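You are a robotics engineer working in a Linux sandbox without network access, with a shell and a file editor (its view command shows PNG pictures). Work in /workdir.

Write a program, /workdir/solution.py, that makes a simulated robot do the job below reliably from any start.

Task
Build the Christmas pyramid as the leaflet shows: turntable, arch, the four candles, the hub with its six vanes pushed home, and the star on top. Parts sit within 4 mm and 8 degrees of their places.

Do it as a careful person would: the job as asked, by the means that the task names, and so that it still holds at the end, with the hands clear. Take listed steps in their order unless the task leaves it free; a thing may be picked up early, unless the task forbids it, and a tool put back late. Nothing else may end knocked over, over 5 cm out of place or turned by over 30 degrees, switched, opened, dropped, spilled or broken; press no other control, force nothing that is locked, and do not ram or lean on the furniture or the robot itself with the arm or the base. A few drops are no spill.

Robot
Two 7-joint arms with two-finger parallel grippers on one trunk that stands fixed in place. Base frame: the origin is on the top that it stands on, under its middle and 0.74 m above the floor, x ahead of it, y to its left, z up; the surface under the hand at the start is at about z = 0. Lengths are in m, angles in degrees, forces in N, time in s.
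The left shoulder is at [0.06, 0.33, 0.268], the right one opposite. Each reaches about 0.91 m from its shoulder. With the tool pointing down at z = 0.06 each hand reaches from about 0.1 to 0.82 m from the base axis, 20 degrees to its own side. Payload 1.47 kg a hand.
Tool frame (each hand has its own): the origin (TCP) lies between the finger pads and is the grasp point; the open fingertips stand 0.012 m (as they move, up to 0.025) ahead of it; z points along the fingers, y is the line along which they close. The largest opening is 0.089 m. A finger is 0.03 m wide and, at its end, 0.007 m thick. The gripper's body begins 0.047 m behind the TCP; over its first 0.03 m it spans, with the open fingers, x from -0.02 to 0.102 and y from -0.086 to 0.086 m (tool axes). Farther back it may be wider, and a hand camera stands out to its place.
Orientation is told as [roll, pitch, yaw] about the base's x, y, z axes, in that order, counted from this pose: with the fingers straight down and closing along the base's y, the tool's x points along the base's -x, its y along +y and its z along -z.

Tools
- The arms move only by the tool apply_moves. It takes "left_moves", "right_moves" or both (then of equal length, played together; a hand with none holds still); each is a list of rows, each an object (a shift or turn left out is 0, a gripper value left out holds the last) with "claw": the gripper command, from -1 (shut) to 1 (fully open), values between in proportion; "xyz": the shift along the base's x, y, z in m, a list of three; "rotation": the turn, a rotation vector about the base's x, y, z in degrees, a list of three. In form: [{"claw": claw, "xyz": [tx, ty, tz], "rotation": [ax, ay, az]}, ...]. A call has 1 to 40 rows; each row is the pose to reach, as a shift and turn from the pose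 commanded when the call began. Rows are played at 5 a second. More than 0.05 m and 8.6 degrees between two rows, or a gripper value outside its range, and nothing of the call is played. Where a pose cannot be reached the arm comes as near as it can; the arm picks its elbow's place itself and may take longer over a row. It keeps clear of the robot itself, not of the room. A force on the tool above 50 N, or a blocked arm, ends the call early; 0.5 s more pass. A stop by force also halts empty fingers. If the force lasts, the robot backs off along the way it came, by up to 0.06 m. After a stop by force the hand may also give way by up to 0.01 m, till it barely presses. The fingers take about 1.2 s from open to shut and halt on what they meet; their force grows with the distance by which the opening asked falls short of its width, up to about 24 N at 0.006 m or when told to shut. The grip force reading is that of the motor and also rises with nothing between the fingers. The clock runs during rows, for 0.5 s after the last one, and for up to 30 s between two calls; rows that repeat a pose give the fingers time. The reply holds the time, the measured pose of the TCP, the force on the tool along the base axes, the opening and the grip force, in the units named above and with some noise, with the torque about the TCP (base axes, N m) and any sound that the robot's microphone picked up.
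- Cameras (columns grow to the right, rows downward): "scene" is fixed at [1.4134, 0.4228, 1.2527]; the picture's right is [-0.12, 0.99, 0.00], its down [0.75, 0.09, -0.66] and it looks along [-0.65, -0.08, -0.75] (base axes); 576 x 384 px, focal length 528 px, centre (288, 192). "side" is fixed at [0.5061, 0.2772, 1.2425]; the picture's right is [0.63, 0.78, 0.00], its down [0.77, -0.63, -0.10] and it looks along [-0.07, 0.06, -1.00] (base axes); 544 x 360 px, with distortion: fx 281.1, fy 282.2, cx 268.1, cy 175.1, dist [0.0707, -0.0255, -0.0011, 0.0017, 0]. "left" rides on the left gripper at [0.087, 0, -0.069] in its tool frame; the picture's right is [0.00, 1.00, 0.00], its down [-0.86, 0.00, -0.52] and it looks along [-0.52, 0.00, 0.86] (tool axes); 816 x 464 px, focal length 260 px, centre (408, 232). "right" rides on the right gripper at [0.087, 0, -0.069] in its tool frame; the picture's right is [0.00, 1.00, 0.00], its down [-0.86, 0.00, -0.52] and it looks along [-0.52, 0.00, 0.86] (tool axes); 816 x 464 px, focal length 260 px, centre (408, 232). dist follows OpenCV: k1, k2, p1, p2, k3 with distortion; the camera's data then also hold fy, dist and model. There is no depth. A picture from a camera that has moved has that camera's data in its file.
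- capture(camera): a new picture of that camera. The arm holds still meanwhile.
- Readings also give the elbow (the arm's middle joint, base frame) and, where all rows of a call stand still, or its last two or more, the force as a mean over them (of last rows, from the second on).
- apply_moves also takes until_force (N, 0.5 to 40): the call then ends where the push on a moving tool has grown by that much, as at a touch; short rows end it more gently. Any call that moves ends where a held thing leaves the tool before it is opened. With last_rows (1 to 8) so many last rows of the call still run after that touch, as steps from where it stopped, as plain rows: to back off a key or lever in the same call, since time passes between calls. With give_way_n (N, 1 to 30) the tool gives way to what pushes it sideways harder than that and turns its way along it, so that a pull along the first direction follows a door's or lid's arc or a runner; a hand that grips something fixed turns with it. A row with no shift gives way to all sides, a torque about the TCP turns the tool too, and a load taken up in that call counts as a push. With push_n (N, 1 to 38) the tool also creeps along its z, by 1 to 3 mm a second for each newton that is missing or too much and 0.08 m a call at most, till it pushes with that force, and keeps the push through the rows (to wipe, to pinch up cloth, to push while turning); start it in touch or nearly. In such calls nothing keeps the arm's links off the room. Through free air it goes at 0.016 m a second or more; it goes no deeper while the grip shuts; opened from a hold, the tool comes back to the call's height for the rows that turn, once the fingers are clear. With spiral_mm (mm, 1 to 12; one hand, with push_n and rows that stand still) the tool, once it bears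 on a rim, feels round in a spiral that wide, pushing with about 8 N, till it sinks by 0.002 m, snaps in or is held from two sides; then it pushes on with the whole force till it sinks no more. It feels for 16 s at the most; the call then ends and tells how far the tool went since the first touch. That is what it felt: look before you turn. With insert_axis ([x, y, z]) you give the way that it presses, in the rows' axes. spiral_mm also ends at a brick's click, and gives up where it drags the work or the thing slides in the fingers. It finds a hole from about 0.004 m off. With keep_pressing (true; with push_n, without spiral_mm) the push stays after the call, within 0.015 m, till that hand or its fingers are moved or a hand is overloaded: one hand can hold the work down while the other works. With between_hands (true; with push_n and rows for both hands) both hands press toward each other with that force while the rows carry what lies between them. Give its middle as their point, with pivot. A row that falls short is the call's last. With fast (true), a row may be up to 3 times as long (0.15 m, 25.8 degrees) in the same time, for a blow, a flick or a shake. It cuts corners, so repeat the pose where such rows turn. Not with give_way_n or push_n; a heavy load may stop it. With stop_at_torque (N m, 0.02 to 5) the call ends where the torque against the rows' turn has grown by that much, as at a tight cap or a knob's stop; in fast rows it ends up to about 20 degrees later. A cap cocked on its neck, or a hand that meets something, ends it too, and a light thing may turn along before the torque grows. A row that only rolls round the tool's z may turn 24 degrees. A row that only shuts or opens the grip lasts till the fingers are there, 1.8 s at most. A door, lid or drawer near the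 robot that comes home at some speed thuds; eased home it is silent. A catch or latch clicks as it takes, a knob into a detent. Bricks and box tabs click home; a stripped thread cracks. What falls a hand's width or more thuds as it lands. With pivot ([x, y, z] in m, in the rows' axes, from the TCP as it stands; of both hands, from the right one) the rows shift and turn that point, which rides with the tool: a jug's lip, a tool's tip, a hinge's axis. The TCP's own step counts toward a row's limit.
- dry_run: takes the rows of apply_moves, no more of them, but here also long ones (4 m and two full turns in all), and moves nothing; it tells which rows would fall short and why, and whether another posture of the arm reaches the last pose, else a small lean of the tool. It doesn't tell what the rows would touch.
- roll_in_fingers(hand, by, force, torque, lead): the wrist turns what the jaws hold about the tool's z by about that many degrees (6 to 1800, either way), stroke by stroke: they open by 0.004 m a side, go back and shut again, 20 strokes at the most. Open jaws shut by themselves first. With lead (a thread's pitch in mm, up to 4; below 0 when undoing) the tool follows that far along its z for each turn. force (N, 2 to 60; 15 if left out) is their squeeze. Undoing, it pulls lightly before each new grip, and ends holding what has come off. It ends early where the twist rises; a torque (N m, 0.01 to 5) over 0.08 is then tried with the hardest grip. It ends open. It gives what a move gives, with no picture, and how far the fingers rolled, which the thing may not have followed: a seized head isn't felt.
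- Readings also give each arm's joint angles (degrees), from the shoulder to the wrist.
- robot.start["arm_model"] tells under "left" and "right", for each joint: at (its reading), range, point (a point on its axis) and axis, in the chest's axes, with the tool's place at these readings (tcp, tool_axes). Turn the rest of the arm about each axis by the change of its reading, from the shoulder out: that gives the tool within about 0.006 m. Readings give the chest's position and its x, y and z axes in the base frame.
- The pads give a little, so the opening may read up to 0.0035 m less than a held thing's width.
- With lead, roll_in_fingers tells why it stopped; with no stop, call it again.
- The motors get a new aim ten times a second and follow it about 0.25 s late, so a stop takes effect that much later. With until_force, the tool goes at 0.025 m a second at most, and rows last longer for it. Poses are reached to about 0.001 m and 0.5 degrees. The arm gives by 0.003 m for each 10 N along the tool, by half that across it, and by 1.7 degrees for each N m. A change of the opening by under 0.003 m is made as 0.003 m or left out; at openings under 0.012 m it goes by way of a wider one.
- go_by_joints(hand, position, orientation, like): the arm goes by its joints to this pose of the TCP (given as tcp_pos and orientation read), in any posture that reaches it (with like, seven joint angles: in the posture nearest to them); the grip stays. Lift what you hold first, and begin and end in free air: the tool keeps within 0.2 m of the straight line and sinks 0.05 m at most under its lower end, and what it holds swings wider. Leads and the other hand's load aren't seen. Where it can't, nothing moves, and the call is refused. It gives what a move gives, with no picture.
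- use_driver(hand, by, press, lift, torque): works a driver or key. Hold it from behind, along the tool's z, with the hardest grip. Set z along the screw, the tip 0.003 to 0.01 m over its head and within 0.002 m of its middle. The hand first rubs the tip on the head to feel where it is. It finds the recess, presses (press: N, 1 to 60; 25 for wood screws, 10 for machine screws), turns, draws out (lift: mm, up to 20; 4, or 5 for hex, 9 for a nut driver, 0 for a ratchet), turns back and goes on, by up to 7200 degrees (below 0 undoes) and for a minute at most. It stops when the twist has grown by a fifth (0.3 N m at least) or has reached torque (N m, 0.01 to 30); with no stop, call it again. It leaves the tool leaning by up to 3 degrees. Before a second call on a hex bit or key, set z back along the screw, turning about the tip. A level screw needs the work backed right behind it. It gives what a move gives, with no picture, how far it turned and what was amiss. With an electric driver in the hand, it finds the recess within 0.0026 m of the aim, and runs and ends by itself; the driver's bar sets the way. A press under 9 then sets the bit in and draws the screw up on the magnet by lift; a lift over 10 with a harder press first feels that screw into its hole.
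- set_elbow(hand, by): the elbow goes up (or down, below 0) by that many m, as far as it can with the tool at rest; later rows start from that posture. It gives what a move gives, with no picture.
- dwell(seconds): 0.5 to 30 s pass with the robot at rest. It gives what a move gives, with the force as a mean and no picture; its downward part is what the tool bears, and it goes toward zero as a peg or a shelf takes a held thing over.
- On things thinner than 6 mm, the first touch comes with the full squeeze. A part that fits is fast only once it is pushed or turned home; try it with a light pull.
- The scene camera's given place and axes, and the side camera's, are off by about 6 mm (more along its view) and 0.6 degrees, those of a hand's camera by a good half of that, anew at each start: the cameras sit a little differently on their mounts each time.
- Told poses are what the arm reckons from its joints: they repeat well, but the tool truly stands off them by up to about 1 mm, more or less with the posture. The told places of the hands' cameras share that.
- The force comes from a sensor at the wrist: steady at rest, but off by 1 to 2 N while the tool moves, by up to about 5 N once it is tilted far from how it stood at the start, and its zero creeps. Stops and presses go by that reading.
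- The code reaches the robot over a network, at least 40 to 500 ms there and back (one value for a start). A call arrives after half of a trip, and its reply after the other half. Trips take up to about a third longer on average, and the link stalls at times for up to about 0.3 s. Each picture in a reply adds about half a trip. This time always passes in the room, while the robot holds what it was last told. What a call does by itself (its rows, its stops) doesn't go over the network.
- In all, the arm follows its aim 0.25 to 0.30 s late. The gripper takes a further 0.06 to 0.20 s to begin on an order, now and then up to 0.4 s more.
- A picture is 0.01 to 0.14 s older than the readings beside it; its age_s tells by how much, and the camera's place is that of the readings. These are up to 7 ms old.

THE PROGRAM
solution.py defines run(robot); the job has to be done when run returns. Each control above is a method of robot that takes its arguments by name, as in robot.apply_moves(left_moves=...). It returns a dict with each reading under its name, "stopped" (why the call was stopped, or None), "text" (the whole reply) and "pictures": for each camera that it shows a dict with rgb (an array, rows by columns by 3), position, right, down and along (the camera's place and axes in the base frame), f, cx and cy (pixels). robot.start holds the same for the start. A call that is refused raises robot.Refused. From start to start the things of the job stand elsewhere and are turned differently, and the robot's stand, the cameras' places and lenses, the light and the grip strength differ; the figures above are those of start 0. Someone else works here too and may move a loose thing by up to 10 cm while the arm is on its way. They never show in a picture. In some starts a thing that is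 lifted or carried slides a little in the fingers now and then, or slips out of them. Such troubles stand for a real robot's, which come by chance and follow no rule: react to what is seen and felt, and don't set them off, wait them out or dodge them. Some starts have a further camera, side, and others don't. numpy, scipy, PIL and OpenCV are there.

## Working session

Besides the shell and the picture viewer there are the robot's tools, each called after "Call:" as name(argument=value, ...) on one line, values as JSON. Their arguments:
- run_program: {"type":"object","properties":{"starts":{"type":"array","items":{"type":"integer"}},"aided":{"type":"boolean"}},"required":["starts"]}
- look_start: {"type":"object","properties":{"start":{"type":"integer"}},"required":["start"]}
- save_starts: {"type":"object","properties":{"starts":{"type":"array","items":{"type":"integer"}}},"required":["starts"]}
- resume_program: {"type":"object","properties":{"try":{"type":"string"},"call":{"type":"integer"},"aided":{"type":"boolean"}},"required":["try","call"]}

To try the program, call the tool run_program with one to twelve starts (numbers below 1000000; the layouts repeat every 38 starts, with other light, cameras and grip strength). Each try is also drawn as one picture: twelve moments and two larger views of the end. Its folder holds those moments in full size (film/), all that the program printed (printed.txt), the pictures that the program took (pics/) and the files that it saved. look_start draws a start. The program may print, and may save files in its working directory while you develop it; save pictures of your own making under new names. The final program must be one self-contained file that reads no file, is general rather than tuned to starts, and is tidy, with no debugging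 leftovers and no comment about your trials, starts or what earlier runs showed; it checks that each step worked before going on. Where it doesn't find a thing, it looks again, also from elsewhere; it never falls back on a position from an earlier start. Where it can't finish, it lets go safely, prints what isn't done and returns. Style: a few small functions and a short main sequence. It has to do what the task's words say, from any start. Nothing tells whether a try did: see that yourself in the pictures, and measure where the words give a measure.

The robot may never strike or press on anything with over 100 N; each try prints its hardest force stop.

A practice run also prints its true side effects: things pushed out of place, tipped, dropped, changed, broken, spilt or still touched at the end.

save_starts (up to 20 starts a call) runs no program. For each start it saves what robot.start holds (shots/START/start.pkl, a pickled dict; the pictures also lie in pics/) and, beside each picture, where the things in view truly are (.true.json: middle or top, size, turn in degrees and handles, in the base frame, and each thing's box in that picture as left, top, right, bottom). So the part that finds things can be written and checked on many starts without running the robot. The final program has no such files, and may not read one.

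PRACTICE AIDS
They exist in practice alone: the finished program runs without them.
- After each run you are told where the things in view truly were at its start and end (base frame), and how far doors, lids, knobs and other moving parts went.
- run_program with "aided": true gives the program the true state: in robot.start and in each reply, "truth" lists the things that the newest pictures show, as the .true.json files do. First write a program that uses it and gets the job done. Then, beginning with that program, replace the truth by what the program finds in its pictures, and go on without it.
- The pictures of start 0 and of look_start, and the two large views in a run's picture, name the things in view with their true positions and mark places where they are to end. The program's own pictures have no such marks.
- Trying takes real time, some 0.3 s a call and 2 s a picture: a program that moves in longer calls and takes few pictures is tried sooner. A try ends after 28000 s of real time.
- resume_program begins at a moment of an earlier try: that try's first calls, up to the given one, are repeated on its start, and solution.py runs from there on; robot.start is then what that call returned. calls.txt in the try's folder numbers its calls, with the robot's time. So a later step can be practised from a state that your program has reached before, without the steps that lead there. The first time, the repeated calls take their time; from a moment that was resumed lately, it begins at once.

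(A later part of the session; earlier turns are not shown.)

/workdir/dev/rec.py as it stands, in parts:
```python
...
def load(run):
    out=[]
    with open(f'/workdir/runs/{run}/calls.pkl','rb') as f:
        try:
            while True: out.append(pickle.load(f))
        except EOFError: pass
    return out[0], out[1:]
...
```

```bash
cd /workdir; grep -nE "^(=====|Trying|choose|   height|   seated|   off|find|DROP)" runs/040_start449/log.txt | cut -c1-150 | sed -n '30,130p'
```

```text
149:   seated [-0.08  0.17 -0.09] [-0.54  0.02  0.04]
150:===== candle
151:choose candle left 56 pitch 0 grip 0 pad [ 0. 10.] 60
172:   off [ 0.68 -1.19 49.17] [-0.25 -1.31 -0.2 ] slip [0.99 0.   9.52] [-0.02 -1.24  0.01]
177:   off [-0.27 -0.14 19.04] [-0.03  0.08 -0.26] slip [ 1.37 -0.    9.32] [-0.03 -1.07 -0.  ]
180:   height [-0.68  1.01 -0.04]
186:   seated [-0.04  0.17  0.87] [-0.49 -0.34 -0.05]
187:===== candle
188:choose candle left 65 pitch 0 grip 0 pad [ 0. 10.] 48
209:   off [ 1.33  0.62 49.69] [-0.49 -1.3  -0.32] slip [0.61 0.04 9.31] [-0.05 -1.33  0.01]
214:   off [-0.53  0.16 18.98] [-0.29  0.15  0.15] slip [ 0.92 -0.    9.16] [ 0.22 -1.17  0.01]
217:   height [ 0.25 -0.01 -0.04]
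223:   seated [-0.01 -0.07  0.77] [-0.2   0.5   0.01]
224:===== candle
225:choose candle left 96 pitch 0 grip 0 pad [ 0. 10.] 36
246:   off [-0.42 -0.23 49.84] [1.67 0.42 0.11] slip [ 1.04 -0.    9.19] [-0.45 -1.29  0.07]
251:   off [-0.09  0.13 19.  ] [-0.62 -0.05  0.1 ] slip [ 1.06 -0.    9.11] [-0.46 -0.82  0.04]
254:   height [-0.24  0.16 -0.25]
260:   seated [-0.08  0.07  1.05] [-0.04 -0.01 -0.03]
261:===== hub
262:choose hub left 48 pitch 0 grip 0 pad [ 0. 10.] 36
284:   off [-1.56  1.57 51.2 ] [ 0.71  1.57 -0.56] slip [ 0.12  0.02 12.56] [ 0.06 -1.5   0.19]
289:   off [ 0.51  0.45 23.31] [-0.1  -1.26 -0.14] slip [-0.9  -0.03 14.71] [ 0.38 -0.49  0.29]
292:   height [-0.98  0.13 -0.89]
298:   seated [-0.03  0.15 -0.44] [0.45 0.63 0.1 ]
310:===== vane
311:choose vane left 133 pitch 0 grip 0 pad [ 0. 10.] 4
322:Trying again, as the vane slipped out of the fingers.
344:find vane [  692.93   340.25 -9999.  ] 0.0 0 4
359:find vane [  692.93   340.25 -9999.  ] 0.0 0 8
372:find vane [  692.93   340.25 -9999.  ] 0.0 0 12
389:find vane [  692.93   340.25 -9999.  ] 0.0 0 15
400:===== vane
401:choose vane left 143 pitch 0 grip 0 pad [ 0. 10.] 4
415:Trying again, as the vane did not come between the fingers.
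434:find vane [  692.93   340.25 -9999.  ] 0.0 0 4
451:find vane [  692.93   340.25 -9999.  ] 0.0 0 8
468:find vane [645.19 300.78  12.  ] 38.3 0 12
486:find vane [  645.7   303.1 -9999. ] 0.0 0 4
504:find vane [  645.7   303.1 -9999. ] 0.0 0 8
522:find vane [  645.7   303.1 -9999. ] 0.0 0 12
541:find vane [  645.7   303.1 -9999. ] 0.0 0 16
552:find vane [  645.7   303.1 -9999. ] 0.0 0 17
563:===== vane
564:choose vane left 159 pitch 0 grip 0 pad [ 0. 10.] 85
577:Trying again, as the vane did not come between the fingers.
597:find vane [  646.01   302.54 -9999.  ] 0.0 0 4
617:find vane [  646.01   302.54 -9999.  ] 0.0 0 8
635:find vane [  646.01   302.54 -9999.  ] 0.0 0 12
655:find vane [646.4  300.    13.08] -141.5 2 16
673:find vane [  645.7   303.1 -9999. ] 0.0 0 4
690:find vane [  645.7   303.1 -9999. ] 0.0 0 8
708:find vane [  645.7   303.1 -9999. ] 0.0 0 12
726:find vane [  645.7   303.1 -9999. ] 0.0 0 16
737:find vane [  645.7   303.1 -9999. ] 0.0 0 17
748:===== vane
749:choose vane left 165 pitch 10 grip 0 pad [ 0. 10.] 90
769:   off [ 0.77 -0.32 50.91] [ 0.22 -1.66 -0.28] slip [ 0.81  0.11 11.34] [ 0.36 -1.47  0.56]
774:   off [-0.33 -0.3  19.75] [ 0.17  0.28 -0.66] slip [ 0.49  0.09 11.74] [ 0.43 -1.57  1.16]
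777:   height [1.54 1.11 0.77]
784:   seated [ 0.17 -0.04  0.5 ] [ 0.1   0.02 -0.03]
796:===== vane
797:choose vane left 134 pitch 0 grip 0 pad [ 0. 10.] 4
813:   off [ 1.01  0.52 51.55] [-0.62 -1.02  0.1 ] slip [ 1.04  0.12 10.14] [ 0.26 -1.71  0.6 ]
818:   off [ 0.03 -0.32 19.69] [ 0.18 -0.32 -0.46] slip [ 1.49  0.14 10.61] [ 0.06 -2.    1.05]
821:   height [1.29 1.18 0.68]
828:   seated [ 0.23 -0.02  0.44] [-0.01 -0.48 -0.25]
840:===== vane
841:choose vane left 151 pitch 0 grip 0 pad [ 0. 10.] 101
860:   off [ 1.05  0.43 50.55] [-0.42 -0.85 -1.91] slip [ 0.47  0.01 10.45] [ 0.18 -1.33  1.4 ]
865:   off [-0.13 -0.42 20.61] [-0.06  0.11  0.32] slip [ 0.51  0.02 10.65] [ 0.36 -1.08  1.48]
868:   height [1.71 0.5  0.71]
875:   seated [ 0.21 -0.06  0.43] [-0.02 -0.04  0.14]
887:===== vane
888:choose vane left 167 pitch 30 grip 0 pad [ 0. 10.] 99
905:   off [-0.49  0.57 50.62] [ 0.1  -0.24 -0.72] slip [-0.29 -0.08 10.35] [ 0.61 -0.04  0.6 ]
910:   off [-0.06 -0.33 20.48] [ 0.2  -0.53 -0.69] slip [-0.17 -0.17 10.9 ] [ 0.61 -0.31  0.61]
913:   height [-1.81 -1.1   0.34]
920:   seated [-0.34 -0.52  0.44] [-0.58  0.17 -0.61]
932:===== vane
933:choose vane left 151 pitch 30 grip 0 pad [ 0. 10.] 117
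950:   off [-0.27  0.55 48.82] [-0.34  0.14 -1.42] slip [ 0.42 -0.07 10.6 ] [ 0.69 -0.16  0.56]
955:   off [-0.04  0.37 20.44] [-0.1  -0.12  0.24] slip [ 0.53 -0.06 10.9 ] [ 0.61 -0.38  0.5 ]
958:   height [-2.03 -0.61  0.46]
965:   seated [-0.25 -0.1   0.52] [-0.39  0.14 -0.36]
966:Trying again, as the vane is still missing.
990:find vane [  645.7   303.1 -9999. ] 0.0 0 4
1009:find vane [695.29 344.66  28.73] 38.9 10 8
1029:===== vane
1030:choose vane left 225 pitch 60 grip 0 pad [ 0. 10.] 44
1042:Trying again, as the vane slipped out of the fingers.
1064:find vane [692.42 337.78  23.17] -144.0 7 4
1075:===== vane
1076:choose vane left 229 pitch 50 grip 0 pad [ 0. 10.] 52
1097:   off [-8.72  0.53 48.19] [ 0.15  9.29 -0.96] slip [-1.13 -0.21 14.33] [0.53 9.5  0.25]
1102:   off [-5.06  0.15 18.8 ] [0.5  1.48 0.  ] slip [ 1.16 -0.39 11.47] [ 0.56 10.67  0.69]
1107:   off [ 0.07 -0.24 20.17] [-0.19 -0.1  -0.26] slip [ 1.03 -0.49 11.33] [ 0.61 10.59  0.71]
1110:   height [-2.02 -0.67  0.46]
1117:   seated [ 0.09 -0.64 -0.1 ] [-0.59  2.28 -2.94]
1120:===== star
1121:choose star left 291 pitch 20 grip 1 pad [ 0. 10.] 26
```

```bash
cd /workdir; sed -n '1096,1120p' runs/040_start449/log.txt | cut -c1-260; cat dev/tail.py | head -80
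```

```text
   see hub 0.72 [397.7 236.2 199.4] y84.9 t0.4 e[-2.3  0.1  1.4] | vane 0.84 [410.5 296.4 209.1] y-173.7 t84.6 e[-1.5  1.2  1.1]
   off [-8.72  0.53 48.19] [ 0.15  9.29 -0.96] slip [-1.13 -0.21 14.33] [0.53 9.5  0.25]
   [695 4069s/10.5] apply_m left t=1774.5 [417.4 341.1 206. ] [122.0, -17.4, 110.5] F [0.7, -0.2, -0.5] w 3.2  
   [696 4072s/2.3] capture left
   [697 4074s/2.5] capture right
   see hub 0.71 [397.8 236.1 199.5] y84.7 t0.2 e[-2.1  0.1  1.5] | vane 0.80 [405.  267.4 210.8] y176.6 t89.4 e[-1.1  0.3  1.3]
   off [-5.06  0.15 18.8 ] [0.5  1.48 0.  ] slip [ 1.16 -0.39 11.47] [ 0.56 10.67  0.69]
   [698 4082s/6.6] apply_m left t=1777.3 [415.4 342.5 208.3] [121.9, -17.0, 108.9] F [0.3, -0.6, -0.5] w 3.2  
   [699 4083s/1.9] capture left
   [700 4086s/2.3] capture right
   see hub 0.72 [397.5 236.2 199.4] y84.6 t0.2 e[-2.5  0.2  1.4] | vane 0.82 [400.4 269.2 213.3] y174.6 t89.7 e[-1.4  0.   0.5]
   off [ 0.07 -0.24 20.17] [-0.19 -0.1  -0.26] slip [ 1.03 -0.49 11.33] [ 0.61 10.59  0.71]
   [701 4094s/7.7] apply_m left t=1779.8 [415.4 342.6 208.2] [121.9, -17.0, 108.9] F [0.7, -0.4, -0.7] w 3.2  
   [702 4116s/21.5] apply_m left t=1786.0 [413.2 320.7 209.1] [121.9, -17.7, 109.3] F [0.8, -1.0, -2.1] w 3.2  stopped in row 27 (left hand): the force on the tool changed by as much as was asked; the commanded pose now lies on the row's line, as far along as 
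   height [-2.02 -0.67  0.46]
   [703 4120s/3.8] apply_m left t=1787.3 [413.2 320.6 209.9] [122.3, -17.2, 109.1] F [0.6, -0.6, -0.5] w 24.8  
   [704 4129s/9.5] apply_m left t=1790.0 [446.4 339.7 186.6] [122.3, -17.2, 109.1] F [0.6, -0.4, -0.7] w 24.8  
   [705 4133s/3.8] apply_m right t=1791.0 [400.  236.1 241.2] [-0.7, -0.4, -65.2] F [0.0, -0.1, 0.3] w 55.9  
   [706 4135s/2.1] capture left
   [707 4138s/2.4] capture right
   see vane 0.60 [398.6 248.6 212.8] y177.8 t88.5 e[-4.  -0.4  1.9] | hub 0.72 [397.7 235.7 199.3] y85.3 t0.9 e[-2.  -0.2  1.3]
   seated [ 0.09 -0.64 -0.1 ] [-0.59  2.28 -2.94]
   [708 4142s/4.3] apply_m right t=1793.3 [400.  236.  241.2] [-0.7, -0.4, -65.2] F [0.1, -0.2, 0.1] w 76.4  
   [709 4146s/4.0] apply_m right t=1796.0 [400.6 236.8 286.1] [-0.7, -0.4, -65.2] F [0.0, 0.1, 0.2] w 76.4  
===== star


# ======== development tail: records every call; can replay the first calls of an earlier try
import re, pickle, time, sys, contextlib, traceback, os
class Recorder:
    def __init__(s, robot, replay=None, upto=0):
        s.robot, s.Refused, s.log, s.t0 = robot, getattr(robot, 'Refused', Exception), [], time.time()
        s.file = open('calls.pkl', 'wb') if robot is not None else None
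        s.old = []
        if replay:
            with open(replay, 'rb') as f:
                try:
                    while True: s.old.append(pickle.load(f))
                except EOFError: pass
        s.start = s.old.pop(0) if replay else robot.start
        s.upto, s.n, s.truth = upto, 0, s.start.get('truth', [])
        s.save(s.start)
    def save(s, x):
        if s.file: pickle.dump(x, s.file); s.file.flush()
    def __getattr__(s, name):
        def call(**kw):
            t = time.time()
            if s.n < s.upto:
                was, okw, rep = s.old.pop(0)
                if was != name: raise SystemExit(f'replay differs at {s.n}: {was} / {name}')
            elif s.robot is None: raise SystemExit('end of replay')
            else:
                try: rep = getattr(s.robot, name)(**kw)
                except s.Refused as e: rep = str(e)
            s.save((name, kw, rep))
            if isinstance(rep, str):
                print('   REFUSED', name, rep); raise s.Refused(rep)
            s.n += 1; s.truth = rep.get('truth', s.truth)
            h = kw.get('hand') or kw.get('camera') or ('left' if 'left_moves' in kw else 'right')
            head = f'   [{s.n} {time.time() - s.t0:.0f}s/{time.time() - t:.1f}] {name[:7]} {h}'
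            if name == 'capture': print(head)
            else:
                extra = [l for l in rep['text'].split('\n') if not l.startswith(('left_', 'right_', 'time_s', 'chest', 'left joints', 'right joints'))]
                print(head, f"t={rep['time_s']}", (np.array(rep[h + '_tcp_pos']) * 1000).round(1), rep[h + '_orientation'], 'F', rep[h + '_force'], 'w', round(rep[h + '_width'] * 1000, 1),
                      np.round(rep[h + '_joint angles']).astype(int) if name[0] == 'g' else '', re.sub('(hardest press|force stops|stops so far)[^|]*', '', ' | '.join(extra))[:160])
            return rep
        return call
def report(cell, views, things):
    out = []
    for t in things:
        near = [np.array(x['centre']) * 1000 for x in cell.robot.truth if x['name'].endswith(NAMES[t.shape])]
        c = apply(t.pose, [t.shape.centre])[0]
        e = min((c - n for n in near), key=norm).round(1) if near else ''
        out.append(f"{NAMES[t.shape]} {support(views, [t], cell.things):.2f} {t.pose[:3, 3].round(1)} y{yaw_of(t.pose):.1f} t{tilt_of(t.pose):.1f} e{e}")
    print('   see', ' | '.join(out))
    if os.environ.get('DRAW', '1') == '1':
        ims = []
        for v in views:
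            im = cv2.resize(np.asarray(v.picture['rgb']), None, fx=2, fy=2, interpolation=cv2.INTER_CUBIC)
            for _, t, p, n in outlines([v], things, cell.things):
                for q in (v.project(apply(t.pose, p)) + .5) * 2 - .5:
                    cv2.circle(im, (int(q[0] * 16), int(q[1] * 16)), 8, (0, 255, 255), -1, cv2.LINE_AA, 4)
            ims.append(im)
        cv2.imwrite(f'fit_{cell.robot.n:03d}.jpg', np.vstack(ims)[..., ::-1], [cv2.IMWRITE_JPEG_QUALITY, 85])
DROP = {}
ONLY = ()
plain_carry, dropped = carry, []
def carry(hand, places):
    cell = hand.cell; part = hand.held; name = NAMES[part.shape]
    if sum(p.shape is part.shape for p in dropped) < DROP.get(name, 0) and part not in dropped:
        dropped.append(part)
        rng = np.random.default_rng(int(abs(cell.robot.start['pictures']['left']['rgb'].sum())) + len(dropped))
        def travel(goal):
            del hand.travel
            stops = [hand.posture, *hand.route(goal, [])]
            ends = np.cumsum([np.abs(b - a).max() for a, b in zip(stops, stops[1:])]); at = max(0, rng.uniform(-.25, .35)) * ends[-1]
            i = np.searchsorted(ends, at); share = (ends[i] - at) / np.abs(stops[i + 1] - stops[i]).max()
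            for p in [*stops[1:i + 1], share * stops[i] + (1 - share) * stops[i + 1]] if at else (): hand.travel(p)
            print('DROP', name, part.pose[:3, 3])
            cell.robot.apply_moves(**{hand.name + '_moves': [{'claw': 2 * (hand.width + 14) / OPEN - 1}]}); hand.command('apply_moves', **{hand.name + '_moves': [{'claw': -1}]})
            hand.travel(goal)
        hand.travel = travel
    return plain_carry(hand, places)
if DROP: MISHAPS = 30
plain_to_do = Cell.to_do
```

```bash
cd /workdir; cat > tmp/v449.py <<'E'
import pickle,numpy as np
np.set_printoptions(precision=1, suppress=True, linewidth=200)
f=open('runs/040_start449/calls.pkl','rb'); pickle.load(f); n=0; last=None
try:
    while True:
        name,kw,rep=pickle.load(f)
        if isinstance(rep,str): continue
        n+=1
        T=rep.get('truth')
        if not T or n<380 or name!='capture': continue
        hub=[t for t in T if t['name'].endswith('hub')]
        if not hub: continue
        c=np.array(hub[0]['centre'])*1000
        V=[np.array(t['centre'])*1000-c for t in T if t['name'].endswith('vane') and t['centre'][2]>.18]
        s=sorted(round(float(np.hypot(*v[:2])),0) for v in V)
        if s!=last and len(s)>3: print(n,s)
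        last=s
except EOFError: pass
E
python tmp/v449.py | tail -30
```

```text
566 [56.0, 57.0, 57.0, 106.0]
569 [56.0, 57.0, 57.0, 76.0]
576 [55.0, 56.0, 56.0, 57.0]
577 [56.0, 56.0, 56.0, 57.0]
583 [56.0, 56.0, 56.0, 56.0]
590 [56.0, 56.0, 56.0, 57.0]
592 [56.0, 56.0, 57.0, 57.0]
599 [56.0, 56.0, 57.0, 57.0, 104.0]
602 [56.0, 56.0, 57.0, 57.0, 75.0]
603 [56.0, 56.0, 56.0, 57.0, 76.0]
609 [56.0, 56.0, 56.0, 56.0, 56.0]
618 [56.0, 56.0, 56.0, 56.0, 57.0]
644 [56.0, 56.0, 56.0, 57.0, 57.0]
652 [56.0, 56.0, 56.0, 56.0, 56.0]
654 [55.0, 56.0, 56.0, 56.0, 56.0]
665 [55.0, 56.0, 56.0, 56.0, 57.0]
683 [56.0, 56.0, 56.0, 56.0, 57.0]
685 [56.0, 56.0, 56.0, 56.0, 56.0]
693 [56.0, 56.0, 56.0, 56.0, 56.0, 102.0]
696 [56.0, 56.0, 56.0, 56.0, 57.0, 75.0]
699 [56.0, 56.0, 56.0, 56.0, 57.0, 76.0]
706 [56.0, 56.0, 56.0, 56.0, 56.0, 57.0]
```

```bash
cd /workdir; (OMP_NUM_THREADS=1 python dev/fake.py 0 10 14 18 20 22 12 > tmp/sa1.txt 2>&1 &  OMP_NUM_THREADS=1 python dev/fake.py 23 24 26 28 32 34 17 > tmp/sa2.txt 2>&1; wait); cut -c1-260 tmp/sa1.txt tmp/sa2.txt
```

```text
0 59s sim 630 n 290 stL47 tuR19 arL135 caL59 caL54 caL64 caL100 huL49 vaL157 vaL143 vaL134 vaL161/30 vaL142/30 vaL138 stL53 W 203 []   RISK 0.29 47.86 32.0 9194.73 Z [304, 335, 356, 390] in [74, 79, 84, 105]
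10 53s sim 631 n 289 stL44 tuL101/10 arR65 caL57 caL68 caL51 caL108 huL47 vaL164 vaL138 vaL136 vaL134 vaL125 vaL123 stL52 W 224 []   RISK 0.14 53.91 34.0 10979.47 Z [341, 372, 390, 391] in [83, 88, 100, 109]
14 55s sim 624 n 291 stL44 tuL90 arR59 caL57 caL54 caL64 caL101 huL49 vaL142 vaL133 vaL149/10 vaL134 vaL127 vaL130 stL54 W 236 []   RISK 0.49 48.93 33.0 9322.66 Z [334, 335, 338, 387] in [37, 43, 54, 64]
18 46s sim 623 n 292 stR38 tuL85/10 arL53 caL57 caL51 caL65 caL96 huL47 vaL154/10 vaL141 vaL131 vaL149/10 vaL139 vaL123 stL54 W 202 []   RISK 0.19 50.42 34.0 9666.45 Z [298, 335, 349, 358] in [46, 62, 114, 120]
20 44s sim 621 n 293 stL49 tuL96 arR52 caL57 caL65 caL56 caL112 huL48 vaL144 vaL133 vaL146/10 vaL140 vaL129 vaL120 stL61 W 218 []   RISK 0.4 48.96 33.0 9392.61 Z [324, 335, 343, 391] in [53, 54, 55, 64]
22 49s sim 628 n 294 stL44 tuL73 arL49 caL59 caL55 caL69 caL94 huL48 vaL144 vaL128 vaL121 vaL138 vaL120 vaL116 stL59 W 202 []   RISK 0.28 52.3 36.0 10378.22 Z [376, 390, 390, 390] in [28, 55, 116, 126]
12 41s sim 614 n 288 stL1039/50* stL568/70* tuR18 arR47 caL61 caL54 caL70 caL96 huL47 vaL145 vaL130 vaL118 vaL151 vaL131 vaL116 stR84/10 W 218 []   RISK 0.35 47.55 31.0 8680.45 Z [309, 335, 341, 342] in [42, 49, 70, 89]
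23 54s sim 622 n 294 stR38 tuL108 arR45 caL65 caL50 caL77 caL110 huL49 vaL136 vaL121 vaL114 vaL149 vaL118 vaL108 stR46 W 251 []   RISK 0.61 50.9 35.0 10085.6 Z [349, 390, 391, 404] in [37, 47, 51, 55]
24 71s sim 638 n 300 stL136 tuL87 arR52 caL57 caL66 caL51 caL109 huL47 vaL133/30 vaL141 vaL123 vaL140 vaL125 vaL115 stL146/20 W 236 []   RISK 0.65 56.65 41.0 11985.08 Z [390, 390, 390, 411] in [49, 76, 78, 79]
26 55s sim 620 n 289 stR38 tuL100 arL56 caL59 caL50 caL65 caL95 huL48 vaL150 vaL136 vaL130 vaL154 vaL131 vaL122 stL52 W 202 []   RISK 0.26 49.03 33.0 9870.82 Z [358, 390, 390, 428] in [59, 82, 87, 91]
28 53s sim 630 n 292 stR140/50 tuR19 arL109/10 caL56 caL50 caL66 caL96 huL59 vaL160/10 vaL142 vaL134 vaL153/10 vaL136 vaL127 stR141/20 W 212 []   RISK 0.52 54.4 35.0 10504.87 Z [326, 367, 374, 390] in [33, 53, 75, 97]
32 36s sim 621 n 292 stR43 tuL112/10 arL57 caL57 caL52 caL65 caL97 huL49 vaL146 vaL139 vaL140 vaL142 vaL130 vaL123 stL53 W 202 []   RISK 0.26 49.04 33.0 9731.68 Z [335, 352, 390, 392] in [74, 80, 88, 88]
34 58s sim 629 n 293 stL40 tuL105 arL47 caL55 caL54 caL64 caL99 huL48 vaL187/10 vaL156 vaL145 vaL159 vaL138 vaL132 stL54 W 202 []   RISK 0.34 52.13 36.0 10299.35 Z [324, 335, 349, 391] in [24, 43, 83, 106]
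17 45s sim 620 n 291 stL116/20* tuL26 arL84 caL57 caL50 caL65 caL96 huL51 vaL151 vaL137 vaL129 vaL147/10 vaL147 vaL123 stR101/40 W 202 []   RISK 0.55 47.11 34.0 9079.76 Z [335, 390, 390, 392] in [24, 62, 86, 102]
```

Call:
run_program(starts=[525,517,494,526,528,506,518,529,530,531], aided=true)

```text
start 525: the program ran to its end; ended at 924 s after 466 calls; force stops 0; side effects: none; picture: runs/041_start525/film.png
truly, at the start (base frame, m): pyramid turntable middle [0.207, -0.007, 0.11], turned 53.0 degrees; pyramid arch middle [0.188, 0.104, 0.094], turned 53.0 degrees; pyramid hub middle [0.437, 0.013, 0.019], turned 47.0 degrees; pyramid star middle [0.189, 0.322, 0.026], turned 60.0 degrees; pyramid vane middle [0.63, 0.223, 0.055], turned -52.0 degrees; pyramid vane middle [0.678, 0.26, 0.055], turned -52.0 degrees; pyramid vane middle [0.725, 0.297, 0.055], turned -52.0 degrees; pyramid vane middle [0.6, 0.263, 0.055], turned -52.0 degrees; pyramid vane middle [0.647, 0.3, 0.055], turned -52.0 degrees; pyramid vane middle [0.694, 0.337, 0.055], turned -52.0 degrees; pyramid candle middle [0.522, 0.44, 0.049], turned 63.0 degrees; pyramid candle middle [0.541, 0.477, 0.049], turned 63.0 degrees; pyramid candle middle [0.56, 0.515, 0.049], turned 63.0 degrees; pyramid candle middle [0.578, 0.553, 0.049], turned 63.0 degrees; leaflet middle [0.369, 0.578, 0.133], turned 48.0 degrees; pyramid base middle [0.4, 0.237, 0.019], turned 45.0 degrees
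truly, at the end (base frame, m): pyramid turntable middle [0.4, 0.237, 0.12], turned 109.0 degrees; pyramid arch middle [0.399, 0.236, 0.102], turned 45.0 degrees; pyramid hub middle [0.4, 0.237, 0.217], turned 12.0 degrees; pyramid star middle [0.4, 0.237, 0.25], turned -168.0 degrees; pyramid vane middle [0.455, 0.248, 0.211], turned 11.0 degrees; pyramid vane middle [0.437, 0.195, 0.212], turned -49.0 degrees; pyramid vane middle [0.382, 0.184, 0.212], turned -109.0 degrees; pyramid vane middle [0.344, 0.226, 0.212], turned -169.0 degrees; pyramid vane middle [0.363, 0.279, 0.212], turned 131.0 degrees; pyramid vane middle [0.417, 0.291, 0.211], turned 71.0 degrees; pyramid candle middle [0.4, 0.156, 0.057], turned -45.0 degrees; pyramid candle middle [0.481, 0.237, 0.057], turned -15.0 degrees; pyramid candle middle [0.4, 0.318, 0.057], turned 165.0 degrees; pyramid candle middle [0.319, 0.237, 0.057], turned 75.0 degrees; leaflet middle [0.369, 0.578, 0.133], turned 48.0 degrees; candle block middle [0.55, 0.496, 0.012], turned 63.0 degrees

start 517: the program ran to its end; ended at 877 s after 449 calls; force stops 0; side effects: none; picture: runs/041_start517/film.png
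truly, at the start (base frame, m): pyramid turntable middle [0.123, 0.19, 0.098], turned 59.0 degrees; pyramid arch middle [0.141, 0.071, 0.094], turned 45.0 degrees; pyramid hub middle [0.392, -0.016, 0.019], turned 22.0 degrees; pyramid star middle [0.29, 0.005, 0.026], turned -144.0 degrees; pyramid vane middle [0.612, 0.213, 0.055], turned -54.0 degrees; pyramid vane middle [0.66, 0.248, 0.055], turned -54.0 degrees; pyramid vane middle [0.708, 0.284, 0.055], turned -54.0 degrees; pyramid vane middle [0.582, 0.253, 0.055], turned -54.0 degrees; pyramid vane middle [0.631, 0.288, 0.055], turned -54.0 degrees; pyramid vane middle [0.679, 0.324, 0.055], turned -54.0 degrees; pyramid candle middle [0.528, 0.379, 0.049], turned 44.0 degrees; pyramid candle middle [0.558, 0.409, 0.049], turned 44.0 degrees; pyramid candle middle [0.588, 0.438, 0.049], turned 44.0 degrees; pyramid candle middle [0.618, 0.468, 0.049], turned 44.0 degrees; leaflet middle [0.367, 0.516, 0.133], turned 46.0 degrees; candle block middle [0.573, 0.424, 0.012], turned 44.0 degrees
truly, at the end (base frame, m): pyramid turntable middle [0.364, 0.201, 0.12], turned 166.0 degrees; pyramid arch middle [0.364, 0.201, 0.102], turned 45.0 degrees; pyramid hub middle [0.364, 0.202, 0.217], turned 2.0 degrees; pyramid star middle [0.364, 0.201, 0.25], turned -119.0 degrees; pyramid vane middle [0.42, 0.203, 0.212], turned 1.0 degrees; pyramid vane middle [0.393, 0.153, 0.212], turned -59.0 degrees; pyramid vane middle [0.337, 0.152, 0.212], turned -119.0 degrees; pyramid vane middle [0.308, 0.2, 0.212], turned -179.0 degrees; pyramid vane middle [0.335, 0.25, 0.212], turned 121.0 degrees; pyramid vane middle [0.391, 0.251, 0.212], turned 61.0 degrees; pyramid candle middle [0.283, 0.202, 0.057], turned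 44.0 degrees; pyramid candle middle [0.365, 0.282, 0.057], turned 165.0 degrees; pyramid candle middle [0.445, 0.201, 0.057], turned -15.0 degrees; pyramid candle middle [0.364, 0.121, 0.057], turned -45.0 degrees; leaflet middle [0.372, 0.51, 0.133], turned 47.0 degrees

start 494: the program ran to its end; ended at 863 s after 424 calls; force stops 0; side effects: none; picture: runs/041_start494/film.png
truly, at the start (base frame, m): pyramid turntable middle [0.151, 0.069, 0.11], turned -40.0 degrees; pyramid arch middle [0.134, 0.191, 0.094], turned 48.0 degrees; pyramid hub middle [0.272, 0.009, 0.019], turned 10.0 degrees; pyramid star middle [0.114, -0.109, 0.026], turned 44.0 degrees; pyramid vane middle [0.65, 0.277, 0.055], turned -40.0 degrees; pyramid vane middle [0.689, 0.322, 0.055], turned -40.0 degrees; pyramid vane middle [0.727, 0.368, 0.055], turned -40.0 degrees; pyramid vane middle [0.612, 0.309, 0.055], turned -40.0 degrees; pyramid vane middle [0.651, 0.355, 0.055], turned -40.0 degrees; pyramid vane middle [0.689, 0.401, 0.055], turned -40.0 degrees; pyramid candle middle [0.504, 0.378, 0.049], turned 45.0 degrees; pyramid candle middle [0.533, 0.408, 0.049], turned 45.0 degrees; pyramid candle middle [0.563, 0.438, 0.049], turned 45.0 degrees; pyramid candle middle [0.592, 0.468, 0.049], turned 45.0 degrees; leaflet middle [0.539, 0.701, 0.133], turned 55.0 degrees; pyramid base middle [0.4, 0.237, 0.019], turned 45.0 degrees
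truly, at the end (base frame, m): pyramid turntable middle [0.399, 0.236, 0.12], turned -40.0 degrees; pyramid arch middle [0.4, 0.236, 0.102], turned 45.0 degrees; pyramid hub middle [0.399, 0.236, 0.217], turned 2.0 degrees; pyramid star middle [0.4, 0.236, 0.25], turned 121.0 degrees; pyramid vane middle [0.426, 0.286, 0.212], turned 61.0 degrees; pyramid vane middle [0.37, 0.284, 0.212], turned 121.0 degrees; pyramid vane middle [0.343, 0.235, 0.212], turned -179.0 degrees; pyramid vane middle [0.372, 0.187, 0.212], turned -119.0 degrees; pyramid vane middle [0.429, 0.188, 0.212], turned -59.0 degrees; pyramid vane middle [0.456, 0.238, 0.212], turned 1.0 degrees; pyramid candle middle [0.319, 0.237, 0.057], turned 46.0 degrees; pyramid candle middle [0.4, 0.317, 0.057], turned 166.0 degrees; pyramid candle middle [0.4, 0.155, 0.057], turned -15.0 degrees; pyramid candle middle [0.481, 0.237, 0.057], turned 105.0 degrees; leaflet middle [0.539, 0.701, 0.133], turned 55.0 degrees

start 526: the program ran to its end; ended at 804 s after 422 calls; force stops 0; side effects: none; picture: runs/041_start526/film.png
truly, at the start (base frame, m): pyramid turntable middle [0.155, 0.223, 0.098], turned 74.0 degrees; pyramid arch middle [0.152, 0.077, 0.094], turned 45.0 degrees; pyramid hub middle [0.321, -0.033, 0.019], turned 37.0 degrees; pyramid star middle [0.267, -0.083, 0.026], turned 175.0 degrees; pyramid vane middle [0.677, 0.305, 0.055], turned -38.0 degrees; pyramid vane middle [0.714, 0.352, 0.055], turned -38.0 degrees; pyramid vane middle [0.752, 0.399, 0.055], turned -38.0 degrees; pyramid vane middle [0.638, 0.336, 0.055], turned -38.0 degrees; pyramid vane middle [0.675, 0.383, 0.055], turned -38.0 degrees; pyramid vane middle [0.712, 0.43,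 0.055], turned -38.0 degrees; pyramid candle middle [0.54, 0.384, 0.049], turned 53.0 degrees; pyramid candle middle [0.565, 0.418, 0.049], turned 53.0 degrees; pyramid candle middle [0.59, 0.451, 0.049], turned 53.0 degrees; pyramid candle middle [0.615, 0.485, 0.049], turned 53.0 degrees; leaflet middle [0.489, 0.655, 0.133], turned 32.0 degrees; pyramid base middle [0.4, 0.237, 0.019], turned 45.0 degrees
truly, at the end (base frame, m): pyramid turntable middle [0.399, 0.236, 0.12], turned 109.0 degrees; pyramid arch middle [0.4, 0.236, 0.102], turned 45.0 degrees; pyramid hub middle [0.4, 0.236, 0.217], turned 66.0 degrees; pyramid star middle [0.4, 0.236, 0.25], turned -174.0 degrees; pyramid vane middle [0.456, 0.242, 0.212], turned 6.0 degrees; pyramid vane middle [0.433, 0.19, 0.212], turned -54.0 degrees; pyramid vane middle [0.377, 0.185, 0.212], turned -114.0 degrees; pyramid vane middle [0.344, 0.231, 0.212], turned -174.0 degrees; pyramid vane middle [0.367, 0.282, 0.212], turned 126.0 degrees; pyramid vane middle [0.423, 0.288, 0.212], turned 66.0 degrees; pyramid candle middle [0.318, 0.237, 0.057], turned 45.0 degrees; pyramid candle middle [0.4, 0.318, 0.057], turned 165.0 degrees; pyramid candle middle [0.4, 0.156, 0.057], turned -15.0 degrees; pyramid candle middle [0.481, 0.237, 0.057], turned 105.0 degrees; leaflet middle [0.489, 0.655, 0.133], turned 32.0 degrees

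start 528: the program ran to its end; ended at 836 s after 425 calls; force stops 0; side effects: none; picture: runs/041_start528/film.png
truly, at the start (base frame, m): pyramid turntable middle [0.124, 0.188, 0.098], turned -148.0 degrees; pyramid arch middle [0.151, 0.067, 0.094], turned 49.0 degrees; pyramid hub middle [0.387, -0.033, 0.019], turned 53.0 degrees; pyramid star middle [0.596, 0.151, 0.026], turned 34.0 degrees; pyramid vane middle [0.601, 0.307, 0.055], turned -68.0 degrees; pyramid vane middle [0.657, 0.329, 0.055], turned -68.0 degrees; pyramid vane middle [0.713, 0.352, 0.055], turned -68.0 degrees; pyramid vane middle [0.583, 0.353, 0.055], turned -68.0 degrees; pyramid vane middle [0.638, 0.376, 0.055], turned -68.0 degrees; pyramid vane middle [0.694, 0.398, 0.055], turned -68.0 degrees; pyramid candle middle [0.49, 0.391, 0.049], turned 40.0 degrees; pyramid candle middle [0.522, 0.418, 0.049], turned 40.0 degrees; pyramid candle middle [0.554, 0.445, 0.049], turned 40.0 degrees; pyramid candle middle [0.587, 0.472, 0.049], turned 40.0 degrees; candle block middle [0.538, 0.432, 0.012], turned 40.0 degrees; leaflet middle [0.541, 0.69, 0.133], turned 53.0 degrees
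truly, at the end (base frame, m): pyramid turntable middle [0.4, 0.237, 0.12], turned -101.0 degrees; pyramid arch middle [0.399, 0.237, 0.102], turned 45.0 degrees; pyramid hub middle [0.399, 0.237, 0.217], turned 62.0 degrees; pyramid star middle [0.399, 0.236, 0.25], turned 2.0 degrees; pyramid vane middle [0.456, 0.239, 0.212], turned 2.0 degrees; pyramid vane middle [0.429, 0.189, 0.212], turned -58.0 degrees; pyramid vane middle [0.373, 0.187, 0.212], turned -118.0 degrees; pyramid vane middle [0.343, 0.235, 0.212], turned -178.0 degrees; pyramid vane middle [0.37, 0.284, 0.212], turned 122.0 degrees; pyramid vane middle [0.426, 0.286, 0.212], turned 62.0 degrees; pyramid candle middle [0.318, 0.237, 0.057], turned 15.0 degrees; pyramid candle middle [0.399, 0.317, 0.057], turned 165.0 degrees; pyramid candle middle [0.481, 0.236, 0.057], turned -13.0 degrees; pyramid candle middle [0.399, 0.156, 0.057], turned 105.0 degrees; leaflet middle [0.541, 0.69, 0.133], turned 53.0 degrees; candle block middle [0.538, 0.432, 0.012], turned 40.0 degrees

start 506: the program ran to its end; ended at 1013 s after 430 calls; force stops 0; side effects: none; picture: runs/041_start506/film.png
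truly, at the start (base frame, m): pyramid turntable middle [0.251, 0.068, 0.11], turned -108.0 degrees; pyramid arch middle [0.153, 0.086, 0.094], turned 54.0 degrees; pyramid hub middle [0.464, 0.053, 0.019], turned 28.0 degrees; pyramid star middle [0.126, 0.158, 0.026], turned 136.0 degrees; pyramid vane middle [0.67, 0.253, 0.055], turned -19.0 degrees; pyramid vane middle [0.689, 0.31, 0.055], turned -19.0 degrees; pyramid vane middle [0.708, 0.367, 0.055], turned -19.0 degrees; pyramid vane middle [0.622, 0.269, 0.055], turned -19.0 degrees; pyramid vane middle [0.642, 0.326, 0.055], turned -19.0 degrees; pyramid vane middle [0.661, 0.383, 0.055], turned -19.0 degrees; pyramid candle middle [0.545, 0.413, 0.049], turned 58.0 degrees; pyramid candle middle [0.567, 0.448, 0.049], turned 58.0 degrees; pyramid candle middle [0.59, 0.484, 0.049], turned 58.0 degrees; pyramid candle middle [0.612, 0.519, 0.049], turned 58.0 degrees; leaflet middle [0.369, 0.653, 0.133], turned 61.0 degrees; pyramid base middle [0.4, 0.237, 0.019], turned 45.0 degrees
truly, at the end (base frame, m): pyramid turntable middle [0.399, 0.236, 0.12], turned -101.0 degrees; pyramid arch middle [0.399, 0.236, 0.102], turned 45.0 degrees; pyramid hub middle [0.399, 0.236, 0.217], turned 2.0 degrees; pyramid star middle [0.4, 0.236, 0.25], turned 121.0 degrees; pyramid vane middle [0.427, 0.286, 0.212], turned 61.0 degrees; pyramid vane middle [0.37, 0.284, 0.212], turned 121.0 degrees; pyramid vane middle [0.343, 0.235, 0.212], turned -179.0 degrees; pyramid vane middle [0.372, 0.187, 0.212], turned -119.0 degrees; pyramid vane middle [0.428, 0.188, 0.212], turned -59.0 degrees; pyramid vane middle [0.456, 0.237, 0.212], turned 1.0 degrees; pyramid candle middle [0.4, 0.318, 0.057], turned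 105.0 degrees; pyramid candle middle [0.4, 0.156, 0.057], turned -75.0 degrees; pyramid candle middle [0.481, 0.236, 0.057], turned 105.0 degrees; pyramid candle middle [0.319, 0.237, 0.057], turned 165.0 degrees; leaflet middle [0.369, 0.653, 0.133], turned 61.0 degrees

start 518: the program ran to its end; ended at 1038 s after 471 calls; force stops 0; side effects: none; picture: runs/041_start518/film.png
truly, at the start (base frame, m): pyramid turntable middle [0.116, 0.175, 0.098], turned 52.0 degrees; pyramid arch middle [0.235, 0.109, 0.094], turned 43.0 degrees; pyramid hub middle [0.363, -0.049, 0.019], turned 33.0 degrees; pyramid star middle [0.057, 0.07, 0.026], turned 91.0 degrees; pyramid vane middle [0.65, 0.28, 0.055], turned -43.0 degrees; pyramid vane middle [0.691, 0.323, 0.055], turned -43.0 degrees; pyramid vane middle [0.733, 0.367, 0.055], turned -43.0 degrees; pyramid vane middle [0.614, 0.314, 0.055], turned -43.0 degrees; pyramid vane middle [0.655, 0.358, 0.055], turned -43.0 degrees; pyramid vane middle [0.696, 0.401, 0.055], turned -43.0 degrees; pyramid candle middle [0.471, 0.373, 0.049], turned 67.0 degrees; pyramid candle middle [0.488, 0.411, 0.049], turned 67.0 degrees; pyramid candle middle [0.504, 0.45, 0.049], turned 67.0 degrees; pyramid candle middle [0.521, 0.489, 0.049], turned 67.0 degrees; leaflet middle [0.41, 0.723, 0.133], turned 34.0 degrees; candle block middle [0.496, 0.431, 0.012], turned 67.0 degrees
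truly, at the end (base frame, m): pyramid turntable middle [0.4, 0.237, 0.12], turned 76.0 degrees; pyramid arch middle [0.4, 0.237, 0.102], turned 45.0 degrees; pyramid hub middle [0.4, 0.237, 0.217], turned 20.0 degrees; pyramid star middle [0.4, 0.237, 0.25], turned -39.0 degrees; pyramid vane middle [0.453, 0.256, 0.212], turned 20.0 degrees; pyramid vane middle [0.443, 0.201, 0.212], turned -40.0 degrees; pyramid vane middle [0.39, 0.182, 0.212], turned -100.0 degrees; pyramid vane middle [0.347, 0.218, 0.212], turned -160.0 degrees; pyramid vane middle [0.357, 0.273, 0.212], turned 140.0 degrees; pyramid vane middle [0.41, 0.293, 0.212], turned 80.0 degrees; pyramid candle middle [0.318, 0.237, 0.057], turned 75.0 degrees; pyramid candle middle [0.399, 0.318, 0.057], turned 165.0 degrees; pyramid candle middle [0.4, 0.156, 0.057], turned -15.0 degrees; pyramid candle middle [0.481, 0.237, 0.057], turned 135.0 degrees; leaflet middle [0.41, 0.723, 0.133], turned 34.0 degrees; candle block middle [0.496, 0.431, 0.012], turned 67.0 degrees

start 529: the program ran to its end; ended at 884 s after 438 calls; force stops 0; side effects: none; picture: runs/041_start529/film.png
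truly, at the start (base frame, m): pyramid turntable middle [0.151, 0.031, 0.098], turned -53.0 degrees; pyramid arch middle [0.136, 0.188, 0.094], turned 39.0 degrees; pyramid hub middle [0.307, 0.111, 0.019], turned 50.0 degrees; pyramid star middle [0.313, -0.041, 0.026], turned -112.0 degrees; pyramid vane middle [0.618, 0.261, 0.055], turned -27.0 degrees; pyramid vane middle [0.645, 0.315, 0.055], turned -27.0 degrees; pyramid vane middle [0.672, 0.368, 0.055], turned -27.0 degrees; pyramid vane middle [0.574, 0.283, 0.055], turned -27.0 degrees; pyramid vane middle [0.601, 0.337, 0.055], turned -27.0 degrees; pyramid vane middle [0.628, 0.391, 0.055], turned -27.0 degrees; pyramid candle middle [0.398, 0.504, 0.049], turned 16.0 degrees; pyramid candle middle [0.438, 0.516, 0.049], turned 16.0 degrees; pyramid candle middle [0.479, 0.527, 0.049], turned 16.0 degrees; pyramid candle middle [0.519, 0.539, 0.049], turned 16.0 degrees; candle block middle [0.458, 0.522, 0.012], turned 16.0 degrees; leaflet middle [0.381, 0.735, 0.133], turned 50.0 degrees
truly, at the end (base frame, m): pyramid turntable middle [0.4, 0.237, 0.12], turned -74.0 degrees; pyramid arch middle [0.399, 0.236, 0.102], turned 45.0 degrees; pyramid hub middle [0.4, 0.237, 0.217], turned 21.0 degrees; pyramid star middle [0.4, 0.237, 0.25], turned -99.0 degrees; pyramid vane middle [0.453, 0.257, 0.212], turned 20.0 degrees; pyramid vane middle [0.444, 0.2, 0.212], turned -40.0 degrees; pyramid vane middle [0.39, 0.182, 0.212], turned -100.0 degrees; pyramid vane middle [0.347, 0.218, 0.212], turned -160.0 degrees; pyramid vane middle [0.357, 0.273, 0.212], turned 140.0 degrees; pyramid vane middle [0.409, 0.292, 0.212], turned 80.0 degrees; pyramid candle middle [0.318, 0.237, 0.057], turned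 15.0 degrees; pyramid candle middle [0.4, 0.318, 0.057], turned 136.0 degrees; pyramid candle middle [0.4, 0.156, 0.057], turned -45.0 degrees; pyramid candle middle [0.48, 0.237, 0.057], turned -15.0 degrees; leaflet middle [0.381, 0.735, 0.133], turned 50.0 degrees; candle block middle [0.458, 0.522, 0.012], turned 16.0 degrees

start 530: the program ran to its end; ended at 901 s after 459 calls; force stops 0; side effects: none; picture: runs/041_start530/film.png
truly, at the start (base frame, m): pyramid turntable middle [0.226, 0.075, 0.11], turned 9.0 degrees; pyramid arch middle [0.175, 0.158, 0.094], turned 19.0 degrees; pyramid hub middle [0.304, -0.024, 0.019], turned 22.0 degrees; pyramid star middle [0.184, -0.107, 0.026], turned -142.0 degrees; pyramid vane middle [0.576, 0.291, 0.055], turned -70.0 degrees; pyramid vane middle [0.632, 0.311, 0.055], turned -70.0 degrees; pyramid vane middle [0.689, 0.331, 0.055], turned -70.0 degrees; pyramid vane middle [0.559, 0.338, 0.055], turned -70.0 degrees; pyramid vane middle [0.615, 0.358, 0.055], turned -70.0 degrees; pyramid vane middle [0.672, 0.378, 0.055], turned -70.0 degrees; pyramid candle middle [0.468, 0.455, 0.049], turned 46.0 degrees; pyramid candle middle [0.497, 0.485, 0.049], turned 46.0 degrees; pyramid candle middle [0.526, 0.515, 0.049], turned 46.0 degrees; pyramid candle middle [0.556, 0.545, 0.049], turned 46.0 degrees; leaflet middle [0.428, 0.689, 0.133], turned 56.0 degrees; candle block middle [0.512, 0.5, 0.012], turned 46.0 degrees
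truly, at the end (base frame, m): pyramid turntable middle [0.4, 0.237, 0.12], turned 19.0 degrees; pyramid arch middle [0.399, 0.237, 0.102], turned 45.0 degrees; pyramid hub middle [0.4, 0.237, 0.217], turned 11.0 degrees; pyramid star middle [0.4, 0.237, 0.25], turned -110.0 degrees; pyramid vane middle [0.455, 0.247, 0.212], turned 10.0 degrees; pyramid vane middle [0.436, 0.194, 0.212], turned -50.0 degrees; pyramid vane middle [0.381, 0.184, 0.212], turned -110.0 degrees; pyramid vane middle [0.344, 0.227, 0.212], turned -170.0 degrees; pyramid vane middle [0.363, 0.279, 0.212], turned 130.0 degrees; pyramid vane middle [0.419, 0.29, 0.212], turned 70.0 degrees; pyramid candle middle [0.319, 0.237, 0.057], turned 45.0 degrees; pyramid candle middle [0.4, 0.318, 0.057], turned 168.0 degrees; pyramid candle middle [0.481, 0.237, 0.057], turned -15.0 degrees; pyramid candle middle [0.4, 0.156, 0.057], turned -45.0 degrees; leaflet middle [0.428, 0.689, 0.133], turned 56.0 degrees; candle block middle [0.512, 0.5, 0.012], turned 46.0 degrees

start 531: the program ran to its end; ended at 847 s after 438 calls; force stops 0; side effects: none; picture: runs/041_start531/film.png
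truly, at the start (base frame, m): pyramid turntable middle [0.139, 0.111, 0.11], turned -79.0 degrees; pyramid arch middle [0.091, 0.191, 0.094], turned 55.0 degrees; pyramid hub middle [0.371, -0.001, 0.019], turned 56.0 degrees; pyramid star middle [0.441, 0.057, 0.026], turned 92.0 degrees; pyramid vane middle [0.657, 0.294, 0.055], turned -20.0 degrees; pyramid vane middle [0.678, 0.35, 0.055], turned -20.0 degrees; pyramid vane middle [0.699, 0.406, 0.055], turned -20.0 degrees; pyramid vane middle [0.61, 0.311, 0.055], turned -20.0 degrees; pyramid vane middle [0.631, 0.367, 0.055], turned -20.0 degrees; pyramid vane middle [0.652, 0.423, 0.055], turned -20.0 degrees; pyramid candle middle [0.473, 0.386, 0.049], turned 50.0 degrees; pyramid candle middle [0.5, 0.418, 0.049], turned 50.0 degrees; pyramid candle middle [0.527, 0.45, 0.049], turned 50.0 degrees; pyramid candle middle [0.554, 0.482, 0.049], turned 50.0 degrees; leaflet middle [0.459, 0.72, 0.133], turned 44.0 degrees; pyramid base middle [0.4, 0.237, 0.019], turned 45.0 degrees
truly, at the end (base frame, m): pyramid turntable middle [0.4, 0.236, 0.12], turned -73.0 degrees; pyramid arch middle [0.399, 0.236, 0.102], turned -135.0 degrees; pyramid hub middle [0.399, 0.237, 0.217], turned 20.0 degrees; pyramid star middle [0.399, 0.236, 0.25], turned 79.0 degrees; pyramid vane middle [0.452, 0.255, 0.212], turned 19.0 degrees; pyramid vane middle [0.442, 0.2, 0.212], turned -41.0 degrees; pyramid vane middle [0.389, 0.181, 0.212], turned -101.0 degrees; pyramid vane middle [0.346, 0.218, 0.212], turned -161.0 degrees; pyramid vane middle [0.357, 0.273, 0.212], turned 139.0 degrees; pyramid vane middle [0.41, 0.292, 0.212], turned 79.0 degrees; pyramid candle middle [0.318, 0.237, 0.057], turned 45.0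 degrees; pyramid candle middle [0.399, 0.318, 0.057], turned 165.0 degrees; pyramid candle middle [0.481, 0.237, 0.057], turned -15.0 degrees; pyramid candle middle [0.4, 0.156, 0.057], turned -29.0 degrees; leaflet middle [0.459, 0.72, 0.133], turned 44.0 degrees; candle block middle [0.513, 0.434, 0.012], turned 50.0 degrees
```

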